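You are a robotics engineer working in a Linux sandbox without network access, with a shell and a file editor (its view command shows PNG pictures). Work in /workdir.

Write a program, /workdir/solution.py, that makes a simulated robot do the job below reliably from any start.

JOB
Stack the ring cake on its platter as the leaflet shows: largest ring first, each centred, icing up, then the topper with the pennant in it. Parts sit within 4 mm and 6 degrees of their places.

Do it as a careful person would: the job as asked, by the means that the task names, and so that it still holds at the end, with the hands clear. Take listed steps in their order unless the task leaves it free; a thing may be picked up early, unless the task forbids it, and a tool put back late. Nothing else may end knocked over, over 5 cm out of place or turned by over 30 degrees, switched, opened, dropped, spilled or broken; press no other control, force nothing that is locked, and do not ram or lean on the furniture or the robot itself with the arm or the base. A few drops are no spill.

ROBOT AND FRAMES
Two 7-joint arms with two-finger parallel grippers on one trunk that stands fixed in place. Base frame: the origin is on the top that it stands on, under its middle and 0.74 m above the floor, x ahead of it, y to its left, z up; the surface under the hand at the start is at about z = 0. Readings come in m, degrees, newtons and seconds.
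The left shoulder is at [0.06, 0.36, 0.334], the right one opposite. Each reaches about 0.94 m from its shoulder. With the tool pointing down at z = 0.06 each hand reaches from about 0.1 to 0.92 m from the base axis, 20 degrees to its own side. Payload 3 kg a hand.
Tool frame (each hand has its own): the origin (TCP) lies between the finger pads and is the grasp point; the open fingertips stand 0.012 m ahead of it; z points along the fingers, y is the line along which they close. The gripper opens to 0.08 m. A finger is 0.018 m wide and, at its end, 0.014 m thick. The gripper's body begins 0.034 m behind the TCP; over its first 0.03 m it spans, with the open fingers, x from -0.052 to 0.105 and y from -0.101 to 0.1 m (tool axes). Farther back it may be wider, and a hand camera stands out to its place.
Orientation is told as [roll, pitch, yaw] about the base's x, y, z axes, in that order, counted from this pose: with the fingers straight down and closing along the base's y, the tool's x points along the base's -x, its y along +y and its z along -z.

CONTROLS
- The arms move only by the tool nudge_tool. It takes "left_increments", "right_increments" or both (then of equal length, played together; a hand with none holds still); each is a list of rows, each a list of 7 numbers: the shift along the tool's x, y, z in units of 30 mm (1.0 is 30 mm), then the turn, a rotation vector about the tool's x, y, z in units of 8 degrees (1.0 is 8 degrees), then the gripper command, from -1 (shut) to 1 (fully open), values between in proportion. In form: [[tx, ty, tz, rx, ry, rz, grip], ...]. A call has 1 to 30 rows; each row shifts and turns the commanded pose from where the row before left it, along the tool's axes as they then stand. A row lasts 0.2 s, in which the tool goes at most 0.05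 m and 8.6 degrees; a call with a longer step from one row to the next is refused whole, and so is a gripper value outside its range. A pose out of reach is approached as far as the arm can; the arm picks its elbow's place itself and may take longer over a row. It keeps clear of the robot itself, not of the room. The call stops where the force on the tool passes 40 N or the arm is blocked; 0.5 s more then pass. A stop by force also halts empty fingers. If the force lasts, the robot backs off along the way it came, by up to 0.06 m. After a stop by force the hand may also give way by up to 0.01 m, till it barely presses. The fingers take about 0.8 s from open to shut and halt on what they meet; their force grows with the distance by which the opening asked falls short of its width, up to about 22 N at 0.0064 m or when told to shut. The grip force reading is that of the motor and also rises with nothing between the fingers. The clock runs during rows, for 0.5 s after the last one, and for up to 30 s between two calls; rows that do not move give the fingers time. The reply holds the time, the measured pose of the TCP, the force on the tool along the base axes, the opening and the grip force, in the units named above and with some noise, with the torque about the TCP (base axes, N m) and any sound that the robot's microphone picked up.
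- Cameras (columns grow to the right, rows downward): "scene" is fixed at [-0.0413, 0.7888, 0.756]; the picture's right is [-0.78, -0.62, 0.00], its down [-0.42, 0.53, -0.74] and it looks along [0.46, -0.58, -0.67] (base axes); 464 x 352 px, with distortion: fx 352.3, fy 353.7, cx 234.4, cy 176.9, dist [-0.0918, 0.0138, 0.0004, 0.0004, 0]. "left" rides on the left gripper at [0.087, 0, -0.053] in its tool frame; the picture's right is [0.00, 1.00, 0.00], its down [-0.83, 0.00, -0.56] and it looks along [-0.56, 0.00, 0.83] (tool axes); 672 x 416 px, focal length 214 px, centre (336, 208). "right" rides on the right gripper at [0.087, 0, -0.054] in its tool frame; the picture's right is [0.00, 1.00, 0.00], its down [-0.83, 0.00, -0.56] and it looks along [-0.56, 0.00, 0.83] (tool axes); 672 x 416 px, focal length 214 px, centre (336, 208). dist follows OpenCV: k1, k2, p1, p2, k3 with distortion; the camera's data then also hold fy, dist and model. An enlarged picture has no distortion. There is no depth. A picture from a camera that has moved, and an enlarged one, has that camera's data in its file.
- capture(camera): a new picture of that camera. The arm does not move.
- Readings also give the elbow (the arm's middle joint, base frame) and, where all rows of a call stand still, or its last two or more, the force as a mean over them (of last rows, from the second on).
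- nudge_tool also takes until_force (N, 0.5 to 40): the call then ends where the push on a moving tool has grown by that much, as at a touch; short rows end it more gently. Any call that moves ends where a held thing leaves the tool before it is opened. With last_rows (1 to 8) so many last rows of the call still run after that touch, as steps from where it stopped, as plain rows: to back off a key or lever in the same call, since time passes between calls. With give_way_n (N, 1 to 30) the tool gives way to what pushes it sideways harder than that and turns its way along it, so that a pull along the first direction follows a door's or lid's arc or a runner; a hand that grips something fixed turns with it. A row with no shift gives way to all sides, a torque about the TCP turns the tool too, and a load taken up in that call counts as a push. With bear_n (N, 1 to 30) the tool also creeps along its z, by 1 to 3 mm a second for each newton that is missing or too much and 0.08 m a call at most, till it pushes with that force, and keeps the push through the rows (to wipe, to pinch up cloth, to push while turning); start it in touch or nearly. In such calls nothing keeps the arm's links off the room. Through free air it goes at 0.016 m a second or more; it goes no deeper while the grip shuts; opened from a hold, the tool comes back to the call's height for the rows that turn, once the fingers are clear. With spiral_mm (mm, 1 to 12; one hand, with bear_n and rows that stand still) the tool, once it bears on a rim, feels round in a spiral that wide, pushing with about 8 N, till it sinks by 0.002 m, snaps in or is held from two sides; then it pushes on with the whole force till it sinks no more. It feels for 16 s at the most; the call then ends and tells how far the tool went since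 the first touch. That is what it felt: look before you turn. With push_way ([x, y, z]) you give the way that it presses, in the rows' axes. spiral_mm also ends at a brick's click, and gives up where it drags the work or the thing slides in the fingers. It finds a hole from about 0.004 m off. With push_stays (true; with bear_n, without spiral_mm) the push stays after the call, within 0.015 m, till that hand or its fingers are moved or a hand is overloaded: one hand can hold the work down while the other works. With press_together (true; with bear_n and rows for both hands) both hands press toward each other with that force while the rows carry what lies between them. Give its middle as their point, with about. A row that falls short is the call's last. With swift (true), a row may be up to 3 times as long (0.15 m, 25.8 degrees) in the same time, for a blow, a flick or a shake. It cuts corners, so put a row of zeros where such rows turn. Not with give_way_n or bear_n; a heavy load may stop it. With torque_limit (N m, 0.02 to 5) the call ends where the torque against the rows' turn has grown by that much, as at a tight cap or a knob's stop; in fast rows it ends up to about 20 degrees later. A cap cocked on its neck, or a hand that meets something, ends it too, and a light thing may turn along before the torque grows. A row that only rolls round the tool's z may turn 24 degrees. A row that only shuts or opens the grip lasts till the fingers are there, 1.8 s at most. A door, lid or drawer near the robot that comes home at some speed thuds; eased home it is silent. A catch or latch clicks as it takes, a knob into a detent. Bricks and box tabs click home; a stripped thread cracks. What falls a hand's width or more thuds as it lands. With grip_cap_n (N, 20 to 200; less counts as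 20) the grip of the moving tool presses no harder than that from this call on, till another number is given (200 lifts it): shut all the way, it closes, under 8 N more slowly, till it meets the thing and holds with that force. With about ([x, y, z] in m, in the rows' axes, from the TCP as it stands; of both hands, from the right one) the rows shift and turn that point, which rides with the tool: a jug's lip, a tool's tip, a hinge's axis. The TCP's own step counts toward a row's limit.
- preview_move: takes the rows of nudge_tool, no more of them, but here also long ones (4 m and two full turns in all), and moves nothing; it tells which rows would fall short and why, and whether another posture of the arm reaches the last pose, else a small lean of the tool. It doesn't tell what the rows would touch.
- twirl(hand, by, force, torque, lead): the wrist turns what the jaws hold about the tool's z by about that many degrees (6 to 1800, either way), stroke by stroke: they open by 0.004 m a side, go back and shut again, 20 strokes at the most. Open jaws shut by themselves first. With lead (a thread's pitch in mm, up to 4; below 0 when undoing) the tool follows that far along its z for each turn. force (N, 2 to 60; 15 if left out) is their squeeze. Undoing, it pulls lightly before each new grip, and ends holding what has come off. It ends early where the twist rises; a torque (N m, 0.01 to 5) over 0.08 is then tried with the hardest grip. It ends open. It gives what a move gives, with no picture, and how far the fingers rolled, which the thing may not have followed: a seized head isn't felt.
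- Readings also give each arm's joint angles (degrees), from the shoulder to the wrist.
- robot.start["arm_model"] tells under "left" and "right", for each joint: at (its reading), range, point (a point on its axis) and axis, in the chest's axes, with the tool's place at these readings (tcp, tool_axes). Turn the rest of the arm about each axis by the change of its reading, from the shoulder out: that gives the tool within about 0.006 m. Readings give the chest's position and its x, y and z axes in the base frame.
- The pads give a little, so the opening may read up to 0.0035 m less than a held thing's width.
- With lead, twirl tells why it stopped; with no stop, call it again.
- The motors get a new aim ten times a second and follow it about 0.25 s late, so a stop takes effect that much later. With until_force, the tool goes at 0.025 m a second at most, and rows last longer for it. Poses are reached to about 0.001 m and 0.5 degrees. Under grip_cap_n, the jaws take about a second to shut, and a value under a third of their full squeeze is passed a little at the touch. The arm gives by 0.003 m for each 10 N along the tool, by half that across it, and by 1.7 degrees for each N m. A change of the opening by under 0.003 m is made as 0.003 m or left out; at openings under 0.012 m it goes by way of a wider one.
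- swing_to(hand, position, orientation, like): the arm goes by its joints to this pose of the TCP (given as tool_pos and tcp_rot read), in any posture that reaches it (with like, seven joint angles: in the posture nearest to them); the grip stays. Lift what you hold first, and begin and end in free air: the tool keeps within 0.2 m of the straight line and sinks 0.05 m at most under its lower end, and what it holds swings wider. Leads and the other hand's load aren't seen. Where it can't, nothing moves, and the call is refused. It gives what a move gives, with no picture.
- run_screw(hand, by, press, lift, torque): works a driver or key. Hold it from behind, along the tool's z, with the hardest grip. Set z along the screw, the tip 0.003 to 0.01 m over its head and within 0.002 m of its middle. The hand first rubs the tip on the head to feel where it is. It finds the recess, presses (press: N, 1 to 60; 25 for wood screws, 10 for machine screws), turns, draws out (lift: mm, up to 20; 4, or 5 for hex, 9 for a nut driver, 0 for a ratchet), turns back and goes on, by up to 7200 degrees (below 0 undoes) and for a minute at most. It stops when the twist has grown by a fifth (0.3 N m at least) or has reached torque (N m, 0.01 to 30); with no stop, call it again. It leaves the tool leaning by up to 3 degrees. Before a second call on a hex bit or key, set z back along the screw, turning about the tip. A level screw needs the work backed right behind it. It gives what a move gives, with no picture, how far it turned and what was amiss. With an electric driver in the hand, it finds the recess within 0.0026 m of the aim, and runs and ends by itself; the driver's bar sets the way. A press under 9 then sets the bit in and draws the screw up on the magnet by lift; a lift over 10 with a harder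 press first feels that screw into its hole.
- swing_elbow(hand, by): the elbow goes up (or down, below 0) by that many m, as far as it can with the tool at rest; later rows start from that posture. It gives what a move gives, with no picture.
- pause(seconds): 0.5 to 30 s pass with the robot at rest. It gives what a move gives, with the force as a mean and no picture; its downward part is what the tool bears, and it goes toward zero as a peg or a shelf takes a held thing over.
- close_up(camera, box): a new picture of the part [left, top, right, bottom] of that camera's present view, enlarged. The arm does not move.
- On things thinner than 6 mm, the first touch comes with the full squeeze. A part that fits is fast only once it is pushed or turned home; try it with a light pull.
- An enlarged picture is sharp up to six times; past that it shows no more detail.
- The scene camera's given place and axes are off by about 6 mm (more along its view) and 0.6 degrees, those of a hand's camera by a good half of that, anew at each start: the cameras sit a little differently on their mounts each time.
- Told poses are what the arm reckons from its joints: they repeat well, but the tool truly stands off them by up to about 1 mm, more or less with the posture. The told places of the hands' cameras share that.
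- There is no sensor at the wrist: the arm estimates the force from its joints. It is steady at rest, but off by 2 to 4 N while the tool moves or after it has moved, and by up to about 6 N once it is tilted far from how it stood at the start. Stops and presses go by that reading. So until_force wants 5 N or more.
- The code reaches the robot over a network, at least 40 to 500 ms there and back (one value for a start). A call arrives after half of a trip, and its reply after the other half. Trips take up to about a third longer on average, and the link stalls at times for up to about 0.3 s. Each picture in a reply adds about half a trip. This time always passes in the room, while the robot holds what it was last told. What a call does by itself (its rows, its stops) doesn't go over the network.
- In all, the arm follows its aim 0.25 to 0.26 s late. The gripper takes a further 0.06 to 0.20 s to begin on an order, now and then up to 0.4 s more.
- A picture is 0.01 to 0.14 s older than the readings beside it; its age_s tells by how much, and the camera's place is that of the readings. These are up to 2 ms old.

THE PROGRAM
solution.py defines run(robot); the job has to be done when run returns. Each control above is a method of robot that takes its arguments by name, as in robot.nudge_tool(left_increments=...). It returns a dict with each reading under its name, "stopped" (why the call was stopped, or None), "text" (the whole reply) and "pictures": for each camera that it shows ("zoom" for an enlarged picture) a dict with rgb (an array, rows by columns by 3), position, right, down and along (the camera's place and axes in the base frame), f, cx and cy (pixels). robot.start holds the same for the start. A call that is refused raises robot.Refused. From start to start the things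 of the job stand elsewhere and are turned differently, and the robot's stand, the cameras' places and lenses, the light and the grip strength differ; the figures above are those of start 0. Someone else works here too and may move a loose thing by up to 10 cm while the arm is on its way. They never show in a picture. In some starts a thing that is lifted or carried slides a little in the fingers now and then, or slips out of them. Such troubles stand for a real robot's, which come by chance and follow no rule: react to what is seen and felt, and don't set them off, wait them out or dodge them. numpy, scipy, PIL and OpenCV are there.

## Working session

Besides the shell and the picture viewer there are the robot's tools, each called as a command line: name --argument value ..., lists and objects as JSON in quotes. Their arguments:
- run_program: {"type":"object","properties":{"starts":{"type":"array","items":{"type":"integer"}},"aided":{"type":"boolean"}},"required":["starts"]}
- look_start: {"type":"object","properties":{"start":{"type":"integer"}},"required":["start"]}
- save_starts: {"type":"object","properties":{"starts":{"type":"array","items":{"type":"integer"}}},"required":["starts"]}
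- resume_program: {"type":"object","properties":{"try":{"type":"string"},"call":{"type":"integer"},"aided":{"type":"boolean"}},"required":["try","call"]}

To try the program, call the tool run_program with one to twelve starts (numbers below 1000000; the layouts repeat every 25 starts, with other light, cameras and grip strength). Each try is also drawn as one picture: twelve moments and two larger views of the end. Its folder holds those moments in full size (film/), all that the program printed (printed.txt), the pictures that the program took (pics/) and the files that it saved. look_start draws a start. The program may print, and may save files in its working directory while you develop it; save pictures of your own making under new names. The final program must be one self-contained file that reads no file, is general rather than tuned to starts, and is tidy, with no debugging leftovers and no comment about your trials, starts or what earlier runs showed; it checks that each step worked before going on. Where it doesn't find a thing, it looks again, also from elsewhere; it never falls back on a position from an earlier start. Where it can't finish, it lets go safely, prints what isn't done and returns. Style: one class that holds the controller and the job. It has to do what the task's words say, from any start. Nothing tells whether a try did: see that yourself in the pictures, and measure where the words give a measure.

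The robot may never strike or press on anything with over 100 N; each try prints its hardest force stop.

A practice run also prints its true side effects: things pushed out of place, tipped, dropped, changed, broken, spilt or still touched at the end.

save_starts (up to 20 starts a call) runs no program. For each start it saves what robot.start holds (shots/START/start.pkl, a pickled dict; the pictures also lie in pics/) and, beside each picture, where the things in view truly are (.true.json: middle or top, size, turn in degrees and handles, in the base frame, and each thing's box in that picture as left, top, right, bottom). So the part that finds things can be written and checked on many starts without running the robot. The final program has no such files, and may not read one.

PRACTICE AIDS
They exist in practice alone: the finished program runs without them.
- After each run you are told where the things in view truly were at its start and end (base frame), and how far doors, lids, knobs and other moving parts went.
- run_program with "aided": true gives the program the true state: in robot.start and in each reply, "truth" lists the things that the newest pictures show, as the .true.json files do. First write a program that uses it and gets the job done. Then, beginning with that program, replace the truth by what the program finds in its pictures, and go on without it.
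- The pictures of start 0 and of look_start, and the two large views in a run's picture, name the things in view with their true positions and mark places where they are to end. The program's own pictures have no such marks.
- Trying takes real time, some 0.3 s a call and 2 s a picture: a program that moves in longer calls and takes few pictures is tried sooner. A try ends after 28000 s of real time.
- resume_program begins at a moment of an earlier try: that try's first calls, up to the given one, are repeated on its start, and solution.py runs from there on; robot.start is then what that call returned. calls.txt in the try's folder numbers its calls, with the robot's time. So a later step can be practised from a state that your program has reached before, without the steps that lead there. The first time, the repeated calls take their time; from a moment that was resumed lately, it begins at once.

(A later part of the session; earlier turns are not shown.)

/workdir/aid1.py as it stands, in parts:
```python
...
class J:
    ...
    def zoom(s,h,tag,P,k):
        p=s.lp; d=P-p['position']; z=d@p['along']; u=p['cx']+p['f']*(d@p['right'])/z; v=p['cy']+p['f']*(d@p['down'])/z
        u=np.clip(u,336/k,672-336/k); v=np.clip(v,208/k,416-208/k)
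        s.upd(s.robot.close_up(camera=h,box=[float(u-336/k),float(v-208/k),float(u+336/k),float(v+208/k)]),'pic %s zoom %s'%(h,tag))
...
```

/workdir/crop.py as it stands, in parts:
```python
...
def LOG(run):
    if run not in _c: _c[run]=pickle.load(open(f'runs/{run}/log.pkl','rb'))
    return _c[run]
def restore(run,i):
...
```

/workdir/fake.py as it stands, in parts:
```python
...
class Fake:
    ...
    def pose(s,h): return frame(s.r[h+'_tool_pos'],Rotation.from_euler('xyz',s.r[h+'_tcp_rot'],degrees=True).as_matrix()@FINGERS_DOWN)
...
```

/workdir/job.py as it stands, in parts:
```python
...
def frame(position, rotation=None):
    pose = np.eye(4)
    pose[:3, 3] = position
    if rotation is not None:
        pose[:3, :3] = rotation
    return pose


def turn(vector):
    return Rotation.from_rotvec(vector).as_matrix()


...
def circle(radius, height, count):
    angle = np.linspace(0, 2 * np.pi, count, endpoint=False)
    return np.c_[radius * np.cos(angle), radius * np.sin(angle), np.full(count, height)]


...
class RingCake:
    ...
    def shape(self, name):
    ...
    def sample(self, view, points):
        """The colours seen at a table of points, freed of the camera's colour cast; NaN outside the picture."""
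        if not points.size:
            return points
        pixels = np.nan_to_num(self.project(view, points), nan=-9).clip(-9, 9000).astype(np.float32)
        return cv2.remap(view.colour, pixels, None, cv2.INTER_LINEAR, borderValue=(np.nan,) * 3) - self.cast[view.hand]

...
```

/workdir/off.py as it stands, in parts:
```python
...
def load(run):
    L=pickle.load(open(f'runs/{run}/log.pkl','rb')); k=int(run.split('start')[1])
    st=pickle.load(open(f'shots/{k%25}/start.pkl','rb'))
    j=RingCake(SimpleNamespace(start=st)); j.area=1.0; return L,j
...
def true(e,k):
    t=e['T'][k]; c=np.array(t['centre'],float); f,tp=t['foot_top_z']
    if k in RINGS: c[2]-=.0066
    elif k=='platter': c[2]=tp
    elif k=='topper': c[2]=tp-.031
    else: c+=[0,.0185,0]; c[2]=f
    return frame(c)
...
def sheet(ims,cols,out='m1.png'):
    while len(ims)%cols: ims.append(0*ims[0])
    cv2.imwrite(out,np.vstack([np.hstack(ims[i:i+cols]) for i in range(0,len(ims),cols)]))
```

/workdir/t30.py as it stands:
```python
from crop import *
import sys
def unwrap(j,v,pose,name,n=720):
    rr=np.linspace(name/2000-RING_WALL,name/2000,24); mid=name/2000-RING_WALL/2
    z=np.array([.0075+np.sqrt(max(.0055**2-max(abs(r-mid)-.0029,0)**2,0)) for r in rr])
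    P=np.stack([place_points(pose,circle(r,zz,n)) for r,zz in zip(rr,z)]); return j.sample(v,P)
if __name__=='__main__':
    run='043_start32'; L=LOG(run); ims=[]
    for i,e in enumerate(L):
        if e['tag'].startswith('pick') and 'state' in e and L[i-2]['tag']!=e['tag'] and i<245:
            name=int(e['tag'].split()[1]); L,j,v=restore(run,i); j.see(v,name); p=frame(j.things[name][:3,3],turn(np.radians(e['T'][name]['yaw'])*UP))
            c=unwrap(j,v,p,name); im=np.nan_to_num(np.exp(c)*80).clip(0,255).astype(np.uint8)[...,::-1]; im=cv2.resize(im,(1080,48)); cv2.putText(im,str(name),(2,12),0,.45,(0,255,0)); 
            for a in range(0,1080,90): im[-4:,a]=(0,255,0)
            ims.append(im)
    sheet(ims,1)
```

```bash
cd /workdir; python - <<'E'
from off import *
import glob
Z=pickle.load(open(sorted(glob.glob('runs/*/zoom.pkl'))[-1],'rb'))
ims=[(np.exp(v.colour)-8).clip(0,255).astype(np.uint8)[:,108:564,::-1] for k,t,v,T in Z]; print([(k,t,v.f,T['yaw'],v.colour.shape) for k,t,v,T in Z]); sheet(ims,3)
E
```

```text
[(50, 'rest', 1184.4, -90.0, (416, 672, 3)), (80, 'rest', 810.4, -90.0, (416, 672, 3)), (60, 'rest', 1026.9, -93.0, (416, 672, 3)), (70, 'rest', 905.1, -172.0, (416, 672, 3)), (70, 'held', 471.0, -171.0, (416, 672, 3)), (60, 'held', 471.0, -94.0, (416, 672, 3))]
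```

View /workdir/m1.png

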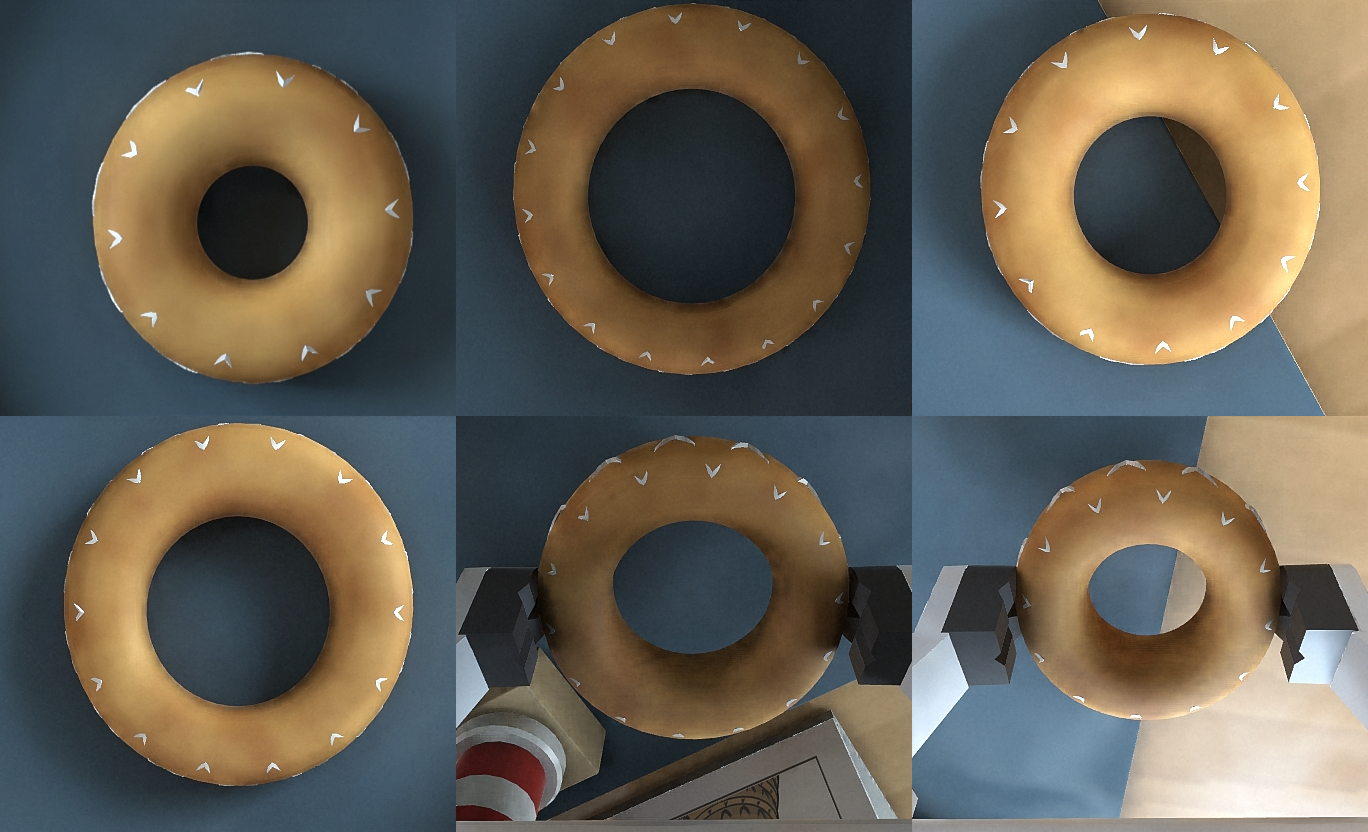

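```bash
cd /workdir; cat > t32.py <<'E'
from t30 import *
import glob
Z=pickle.load(open(sorted(glob.glob('runs/*/zoom.pkl'))[-1],'rb'))
j=RingCake(SimpleNamespace(start=pickle.load(open('shots/32/start.pkl','rb')))); ims=[]
for k,t,v,T in sorted(Z[:4],key=lambda z:z[0]):
    v.opening=.08; P,sh,_=j.fit([v],{k:(true({'T':{k:T}},k),(.01,.003,0))},.01); p=frame(P[k][:3,3],turn(np.radians(T['yaw'])*UP))
    c=unwrap(j,v,p,k)
    for w in (RED,):
        g=c@w; g=g-np.nanmedian(g,1,keepdims=True); im=cv2.cvtColor((128+g*1500).clip(0,255).astype(np.uint8),cv2.COLOR_GRAY2BGR); im=cv2.resize(im,(1080,96)); cv2.putText(im,str(k),(2,12),0,.45,(0,255,0)); ims.append(im)
for run in ('043_start31','043_start59'):
  L=LOG(run)
  for i,e in enumerate(L):
    if e['tag'].startswith('pick') and 'state' in e and L[i-2]['tag']==e['tag'] and e['tag'].split()[1] in('80','70','60','50'):
        name=int(e['tag'].split()[1]); L,j,v=restore(run,i); j.see(v,name); p=frame(j.things[name][:3,3],turn(np.radians(e['T'][name]['yaw'])*UP))
        g=unwrap(j,v,p,name)@RED; g=g-np.nanmedian(g,1,keepdims=True); im=cv2.cvtColor(np.nan_to_num(128+g*1500).clip(0,255).astype(np.uint8),cv2.COLOR_GRAY2BGR); im=cv2.resize(im,(1080,60)); cv2.putText(im,run[-2:]+' '+str(name),(2,12),0,.45,(0,255,0)); ims.append(im)
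cv2.imwrite('m1.png',np.vstack(ims))
E
python t32.py
```

```text
(no output)
```

View /workdir/m1.png

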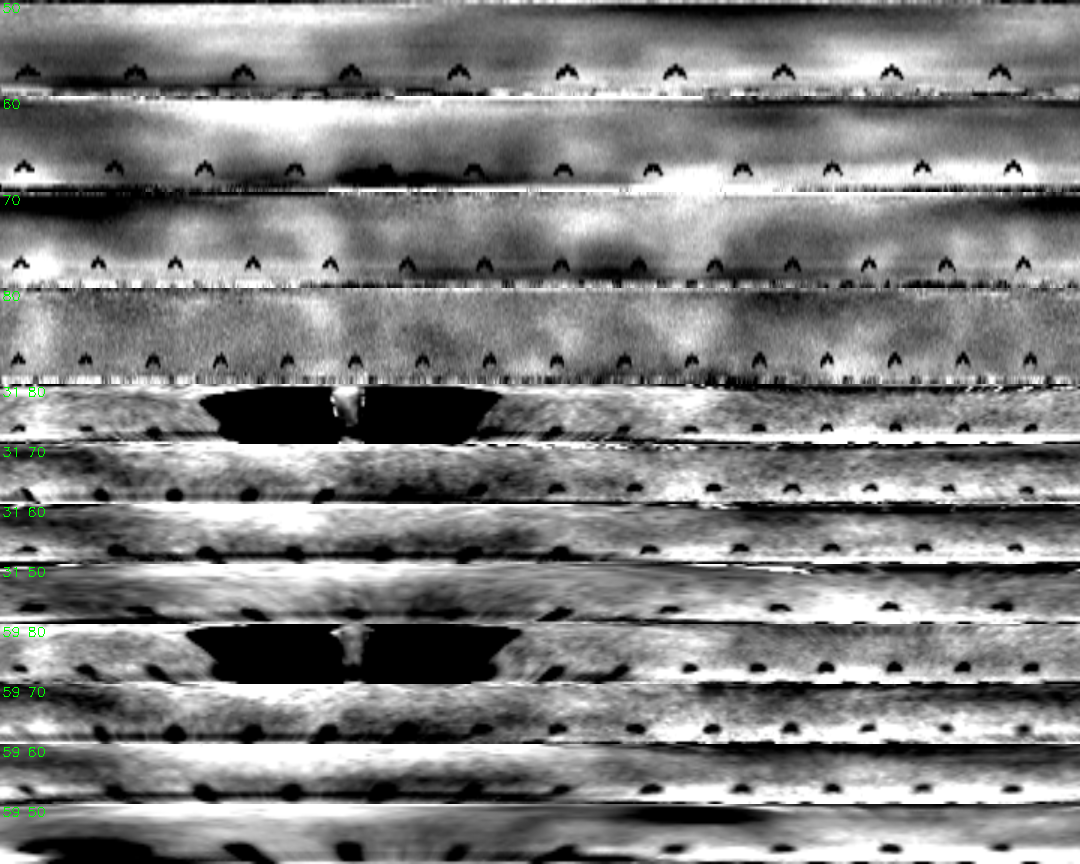

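```bash
cd /workdir; grep -h "MOVED" runs/01[4-7]*/out.txt runs/03*/out.txt runs/043*/out.txt | awk '$2>=80 && $2<=150 {z=$5; gsub(/\]/,"",z); if (z>0.02) print}' | cut -c1-110 | head; cat > t33.py <<'E'
from crop import *
import glob
def profile(j,v,name,pose,w=RED,lo=4,hi=24,band=(-.004,.003)):
    mid=name/2000-RING_WALL/2
    P=np.stack([circle(mid+d,RING_HEIGHT-.0003,360) for d in np.linspace(*band,16)])+pose[:3,3]
    g=j.sample(v,P)@w; g=g.reshape(4,4,-1).mean(1); F=np.fft.rfft(np.nan_to_num(g-np.nanmean(g,1,keepdims=True)),axis=1); k=np.arange(F.shape[1]); F*=((k>=lo)&(k<=hi))*k**EXP
    return F/np.linalg.norm(F)
def match(A,B):
    c=np.fft.irfft((A*B.conj()).sum(0))*180; i=c.argmax(); far=np.abs((np.arange(360)-i+180)%360-180)>15; return i,c[i],c[far].max()
if __name__=='__main__':
    Z=pickle.load(open(sorted(glob.glob('runs/046*/zoom.pkl'))[-1],'rb')); j=RingCake(SimpleNamespace(start=pickle.load(open('shots/32/start.pkl','rb')))); D={}
    for k,t,v,T in Z[:4]:
        v.opening=.08; P,sh,_=j.fit([v],{k:(true({'T':{k:T}},k),(.01,.003,0))},.01); D[k]=(v,P[k],T['yaw'])
    for nm,w in (('RED',RED),('WARM',WARM),('LIGHT',LIGHT),('GB',BLUE)):
      for lo,EXP in ((3,.5),(4,1),(6,.5)):
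        R={k:profile(j,v,k,p,w,lo) for k,(v,p,y) in D.items()}; out=[]
        for a,b in ((70,80),(60,70),(50,60),(50,80),(60,80)):
            i,c,c2=match(R[a],R[b]); out.append('%4d %.2f/%.2f'%((i-(D[a][2]-D[b][2])+180)%360-180,c,c2))
        print(nm,lo,EXP,' | '.join(out))
E
python t33.py
```

```text
   MOVED 110 [0.3, 0.251, 0.084] [0.302, 0.244, 0.084] tilt 0 swing_to 269.2 L [0.3599, 0.6198, 0.374] R [0.47
   MOVED 100 [0.3, 0.25, 0.097] [0.31, 0.224, 0.097] tilt 0 swing_to 269.2 L [0.3599, 0.6198, 0.374] R [0.4704
   MOVED 90 [0.299, 0.251, 0.11] [0.326, 0.197, 0.11] tilt 0 swing_to 269.2 L [0.3599, 0.6198, 0.374] R [0.470
   MOVED 150 [0.3, 0.251, 0.032] [0.314, 0.263, 0.032] tilt 0 nudge_tool 352.8 L [0.3015, 0.2483, 0.1588] R [0
   MOVED 140 [0.299, 0.251, 0.045] [0.317, 0.265, 0.045] tilt 0 nudge_tool 352.8 L [0.3015, 0.2483, 0.1588] R 
   MOVED 130 [0.3, 0.249, 0.057] [0.32, 0.266, 0.058] tilt 0 nudge_tool 352.8 L [0.3015, 0.2483, 0.1588] R [0.
   MOVED 120 [0.299, 0.251, 0.07] [0.321, 0.269, 0.071] tilt 0 nudge_tool 352.8 L [0.3015, 0.2483, 0.1588] R [
   MOVED 110 [0.3, 0.249, 0.083] [0.387, 0.32, 0.06] tilt 92 nudge_tool 352.8 L [0.3015, 0.2483, 0.1588] R [0.
   MOVED 100 [0.299, 0.251, 0.096] [0.437, 0.358, 0.012] tilt 0 nudge_tool 352.8 L [0.3015, 0.2483, 0.1588] R 
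   MOVED 90 [0.3, 0.25, 0.109] [0.481, 0.398, 0.021] tilt 13 nudge_tool 352.8 L [0.3015, 0.2483, 0.1588] R [0.
RED 3 0.5    1 0.55/0.35 |   -2 0.55/0.49 |   -3 0.59/0.36 |  114 0.26/0.25 | -130 0.33/0.30
RED 4 1    1 0.55/0.31 |   -1 0.45/0.41 |   -3 0.45/0.29 |  -38 0.30/0.28 | -129 0.32/0.31
RED 6 0.5    1 0.60/0.37 |   -2 0.54/0.46 |   -3 0.52/0.32 |  -38 0.36/0.35 | -129 0.44/0.42
WARM 3 0.5    1 0.49/0.30 |   -2 0.52/0.43 |   -2 0.63/0.31 |  -35 0.26/0.18 |  179 0.31/0.31
WARM 4 1    1 0.51/0.27 |   -1 0.44/0.40 |   -1 0.51/0.25 |  -36 0.24/0.21 |  179 0.32/0.29
WARM 6 0.5    1 0.57/0.33 |   -2 0.53/0.47 |   -2 0.53/0.27 |    8 0.30/0.30 |  179 0.41/0.39
LIGHT 3 0.5    0 0.48/0.36 |   -4 0.59/0.47 |   -3 0.61/0.41 |  -37 0.23/0.22 | -131 0.34/0.30
LIGHT 4 1    0 0.50/0.33 |   -3 0.44/0.36 |   -3 0.46/0.29 |  -96 0.31/0.25 | -131 0.35/0.34
LIGHT 6 0.5    0 0.54/0.40 |   -3 0.56/0.49 |   -3 0.49/0.33 |  -96 0.31/0.30 | -131 0.45/0.43
GB 3 0.5   76 0.26/0.19 |   -1 0.31/0.18 |    2 0.44/0.18 |   90 0.25/0.24 |   85 0.23/0.21
GB 4 1   76 0.20/0.16 |    0 0.30/0.16 |    1 0.31/0.20 |   92 0.23/0.21 |   86 0.19/0.16
GB 6 0.5  -79 0.23/0.22 |   -1 0.31/0.27 |  133 0.30/0.29 | -176 0.24/0.19 |  -81 0.22/0.21
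```

```bash
cd /workdir; cat > t34.py <<'E'
from crop import *
import glob
def profile(j,v,name,pose,upper,w=RED,lo=4,hi=24,band=(-.002,.0035),EXP=.5):
    mid=name/2000-RING_WALL/2; rr=upper/2000-RING_WALL/2+np.linspace(*band,16)
    P=np.stack([circle(r,.0075+np.sqrt(max(.0055**2-max(abs(r-mid)-.0027,0)**2,0)),360) for r in rr])+pose[:3,3]
    g=j.sample(v,P)@w; g=g.reshape(4,4,-1).mean(1); F=np.fft.rfft(np.nan_to_num(g-np.nanmean(g,1,keepdims=True)),axis=1); k=np.arange(F.shape[1]); F*=((k>=lo)&(k<=hi))*k**EXP
    return F/np.linalg.norm(F)
def match(A,B):
    c=np.fft.irfft((A*B.conj()).sum(0))*180; i=c.argmax(); far=np.abs((np.arange(360)-i+180)%360-180)>15; return i,c[i],c[far].max()
if __name__=='__main__':
    Z=pickle.load(open(sorted(glob.glob('runs/046*/zoom.pkl'))[-1],'rb')); j=RingCake(SimpleNamespace(start=pickle.load(open('shots/32/start.pkl','rb')))); D={}
    for k,t,v,T in Z[:4]:
        v.opening=.08; P,sh,_=j.fit([v],{k:(true({'T':{k:T}},k),(.01,.003,0))},.01); D[k]=(v,P[k],T['yaw'])
    for nm,w in (('RED',RED),('WARM',WARM),('LIGHT',LIGHT)):
      for band in ((-.002,.0035),(0,.003),(-.001,.003)):
       for lo in (3,5):
        out=[]
        for a,b in ((70,80),(60,70),(50,60)):
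            i,c,c2=match(*[profile(j,D[k][0],k,D[k][1],a,w,lo,band=band) for k in (a,b)]); out.append('%4d %.2f/%.2f'%((i-(D[a][2]-D[b][2])+180)%360-180,c,c2))
        print(nm,band,lo,' | '.join(out))
E
python t34.py
```

```text
RED (-0.002, 0.0035) 3    1 0.88/0.34 |    1 0.82/0.48 |   -1 0.83/0.36
RED (-0.002, 0.0035) 5    1 0.86/0.34 |    1 0.78/0.43 |   -1 0.76/0.35
RED (0, 0.003) 3    1 0.92/0.33 |    0 0.88/0.49 |   -1 0.88/0.35
RED (0, 0.003) 5    1 0.91/0.42 |    1 0.86/0.55 |   -1 0.86/0.41
RED (-0.001, 0.003) 3    1 0.91/0.36 |    0 0.87/0.47 |   -1 0.88/0.35
RED (-0.001, 0.003) 5    1 0.90/0.40 |    1 0.85/0.50 |   -1 0.85/0.38
WARM (-0.002, 0.0035) 3    1 0.73/0.28 |    1 0.65/0.39 |    0 0.55/0.28
WARM (-0.002, 0.0035) 5    1 0.71/0.34 |    1 0.60/0.37 |    1 0.43/0.18
WARM (0, 0.003) 3    1 0.85/0.31 |    1 0.84/0.45 |    0 0.83/0.31
WARM (0, 0.003) 5    1 0.85/0.43 |    1 0.84/0.53 |    0 0.79/0.42
WARM (-0.001, 0.003) 3    1 0.84/0.34 |    1 0.81/0.41 |   -1 0.81/0.36
WARM (-0.001, 0.003) 5    1 0.84/0.42 |    1 0.82/0.49 |    0 0.76/0.35
LIGHT (-0.002, 0.0035) 3    1 0.83/0.33 |    1 0.77/0.50 |    0 0.83/0.51
LIGHT (-0.002, 0.0035) 5    1 0.80/0.34 |    0 0.81/0.45 |   -1 0.75/0.34
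LIGHT (0, 0.003) 3    1 0.91/0.35 |    0 0.90/0.51 |   -1 0.89/0.51
LIGHT (0, 0.003) 5    1 0.90/0.39 |    0 0.88/0.55 |   -1 0.87/0.35
LIGHT (-0.001, 0.003) 3    1 0.88/0.35 |    0 0.86/0.49 |    0 0.88/0.50
LIGHT (-0.001, 0.003) 5    1 0.86/0.38 |    0 0.87/0.51 |   -1 0.85/0.34
```

```bash
cd /workdir; f=$(grep -l "MOVED 90 \[0.299, 0.251, 0.11\] \[0.326" runs/*/out.txt); echo $f; grep -n -B14 -A8 "MOVED 110 \[0.3, 0.251, 0.084\]" $f | cut -c1-200; grep -h "MOVED" runs/03*/out.txt runs/043*/out.txt | awk '$2>=50 && $2<=150 {z=$5; gsub(/\]/,"",z); if (z>0.02) print}' | cut -c1-130 | head -20
```

```text
runs/015_start0/out.txt
44-    over  [-0.3  0.7 -1. ] tilt 0 0.0268 0.1 250.2
45-   ! 251.4 nudge_tool None None ['right hand out of reach, approached as far as the arm can: row 2 (row 2: the arm would meet the other arm; short by 0.01 m and 1.0 degrees)']
46-    over  [-0.3  0.7 -1. ] tilt 0 0.0268 0.0 251.4
47-   ! 252.4 nudge_tool None None ['right hand out of reach, approached as far as the arm can: row 1 (row 1: the arm would meet the other arm; short by 0.016 m and 1.0 degrees)']
48-   ! 253.2 nudge_tool None None ['right hand out of reach, approached as far as the arm can: row 1 (row 1: the arm would meet the other arm; short by 0.016 m and 1.0 degrees)']
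49-   ! 254.0 nudge_tool None None ['right hand out of reach, approached as far as the arm can: row 1 (row 1: the arm would meet the other arm; short by 0.016 m and 1.0 degrees)']
50-   ! 254.8 nudge_tool None None ['right hand out of reach, approached as far as the arm can: row 1 (row 1: the arm would meet the other arm; short by 0.016 m and 1.0 degrees)']
51-   ! 262.4 nudge_tool None None ['right hand out of reach, approached as far as the arm can: row 1 (row 1: the arm would meet the other arm; short by 0.014 m and 0.0 degrees)']
52-   ! 263.2 nudge_tool None None ['right hand out of reach, approached as far as the arm can: row 1 (row 1: the arm would meet the other arm; short by 0.039 m and 0.0 degrees)']
53-   REFUSED swing_to {'hand': 'right', 'position': [0.25700023849705933, 0.29299976150294066, 0.32], 'orientation': [0.0, 21.999999999999993, 135.0], 'like': [78.62606439320365, 0.0, 0.0, 120.0, 0.0
54-   ! 264.1 nudge_tool None None ['right hand out of reach, approached as far as the arm can: row 1 (row 1: the arm would meet the other arm; short by 0.04 m and 0.0 degrees)']
55-   placed [-1.  1. -1.] 0 [0.103, 0.116] 51.0
56-80 right  ([0.47, 0.12, 0.019], 30, 0) ([0.3, 0.25, 0.131], 50, 0) 264.1
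57-   ! 266.0 nudge_tool None None ['right hand out of reach, approached as far as the arm can: row 1 (row 1: the arm would meet the other arm; short by 0.039 m and 0.0 degrees)']
58:   MOVED 110 [0.3, 0.251, 0.084] [0.302, 0.244, 0.084] tilt 0 swing_to 269.2 L [0.3599, 0.6198, 0.374] R [0.4704, 0.1193, 0.3201]
59-   MOVED 100 [0.3, 0.25, 0.097] [0.31, 0.224, 0.097] tilt 0 swing_to 269.2 L [0.3599, 0.6198, 0.374] R [0.4704, 0.1193, 0.3201]
60-   MOVED 90 [0.299, 0.251, 0.11] [0.326, 0.197, 0.11] tilt 0 swing_to 269.2 L [0.3599, 0.6198, 0.374] R [0.4704, 0.1193, 0.3201]
61-    lift (np.float64(0.018266341905755747), 0.0167, 0.0) [-0.   0.2  1. ] tilt 0 0.0165 0.0 278.1
62-    over  [ 0.9  0.5 -0.1] tilt 0 0.0165 0.0 281.6
63-   REFUSED swing_to {'hand': 'right', 'position': [0.25700023849705933, 0.29299976150294066, 0.32], 'orientation': [0.0, 21.999999999999993, 135.0], 'like': [78.62606439320365, 0.0, 0.0, 120.0, 0.0
64-   ! 290.6 nudge_tool None None ['right hand out of reach, approached as far as the arm can: row 6 (row 6: the arm would meet the other arm; short by 0.007 m and 6.0 degrees)']
65-   placed [ 0.  0. -8.] 18 [0.097, 0.137] -71.0
66-80 right  ([0.3, 0.25, 0.124], 120, 0) ([0.3, 0.25, 0.131], 120, 0) 290.6
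   MOVED 80 [0.301, 0.201, 0.123] [0.294, 0.203, 0.123] tilt 0 nudge_tool 386.3 L [0.3005, 0.1973, 0.1455] R [0.1903, -0.7097, 0.3
   MOVED 150 [0.304, 0.248, 0.032] [0.299, 0.253, 0.035] tilt 3 nudge_tool 681.8 L [0.1897, 0.7101, 0.3542] R [0.4096, 0.1945, 0.0
   MOVED 140 [0.303, 0.249, 0.045] [0.298, 0.254, 0.048] tilt 3 nudge_tool 681.8 L [0.1897, 0.7101, 0.3542] R [0.4096, 0.1945, 0.0
   MOVED 130 [0.301, 0.249, 0.058] [0.296, 0.254, 0.061] tilt 3 nudge_tool 681.8 L [0.1897, 0.7101, 0.3542] R [0.4096, 0.1945, 0.0
   MOVED 120 [0.302, 0.251, 0.071] [0.296, 0.256, 0.074] tilt 3 nudge_tool 681.8 L [0.1897, 0.7101, 0.3542] R [0.4096, 0.1945, 0.0
   MOVED 110 [0.302, 0.248, 0.084] [0.295, 0.254, 0.087] tilt 3 nudge_tool 681.8 L [0.1897, 0.7101, 0.3542] R [0.4096, 0.1945, 0.0
   MOVED 100 [0.301, 0.251, 0.097] [0.295, 0.256, 0.1] tilt 3 nudge_tool 681.8 L [0.1897, 0.7101, 0.3542] R [0.4096, 0.1945, 0.048
   MOVED 90 [0.301, 0.249, 0.11] [0.294, 0.256, 0.113] tilt 3 nudge_tool 681.8 L [0.1897, 0.7101, 0.3542] R [0.4096, 0.1945, 0.048
   MOVED 80 [0.303, 0.251, 0.123] [0.295, 0.258, 0.126] tilt 3 nudge_tool 681.8 L [0.1897, 0.7101, 0.3542] R [0.4096, 0.1945, 0.04
   MOVED 70 [0.302, 0.249, 0.136] [0.294, 0.256, 0.139] tilt 3 nudge_tool 681.8 L [0.1897, 0.7101, 0.3542] R [0.4096, 0.1945, 0.04
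   MOVED 60 [0.302, 0.25, 0.149] [0.293, 0.257, 0.152] tilt 3 nudge_tool 681.8 L [0.1897, 0.7101, 0.3542] R [0.4096, 0.1945, 0.048
   MOVED 50 [0.302, 0.251, 0.162] [0.293, 0.258, 0.165] tilt 3 nudge_tool 681.8 L [0.1897, 0.7101, 0.3542] R [0.4096, 0.1945, 0.04
   MOVED 150 [0.299, 0.253, 0.035] [0.296, 0.249, 0.032] tilt 0 nudge_tool 686.6 L [0.1897, 0.71, 0.3543] R [0.3548, -0.0037, 0.05
   MOVED 140 [0.298, 0.254, 0.048] [0.295, 0.25, 0.045] tilt 0 nudge_tool 686.6 L [0.1897, 0.71, 0.3543] R [0.3548, -0.0037, 0.050
   MOVED 130 [0.296, 0.254, 0.061] [0.293, 0.249, 0.058] tilt 0 nudge_tool 686.6 L [0.1897, 0.71, 0.3543] R [0.3548, -0.0037, 0.05
   MOVED 120 [0.296, 0.256, 0.074] [0.294, 0.252, 0.071] tilt 0 nudge_tool 686.6 L [0.1897, 0.71, 0.3543] R [0.3548, -0.0037, 0.05
   MOVED 110 [0.295, 0.254, 0.087] [0.293, 0.25, 0.084] tilt 0 nudge_tool 686.6 L [0.1897, 0.71, 0.3543] R [0.3548, -0.0037, 0.050
   MOVED 100 [0.295, 0.256, 0.1] [0.293, 0.252, 0.097] tilt 0 nudge_tool 686.6 L [0.1897, 0.71, 0.3543] R [0.3548, -0.0037, 0.0502
   MOVED 90 [0.294, 0.256, 0.113] [0.292, 0.252, 0.11] tilt 0 nudge_tool 686.6 L [0.1897, 0.71, 0.3543] R [0.3548, -0.0037, 0.0502
   MOVED 80 [0.295, 0.258, 0.126] [0.294, 0.254, 0.123] tilt 0 nudge_tool 686.6 L [0.1897, 0.71, 0.3543] R [0.3548, -0.0037, 0.050
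```

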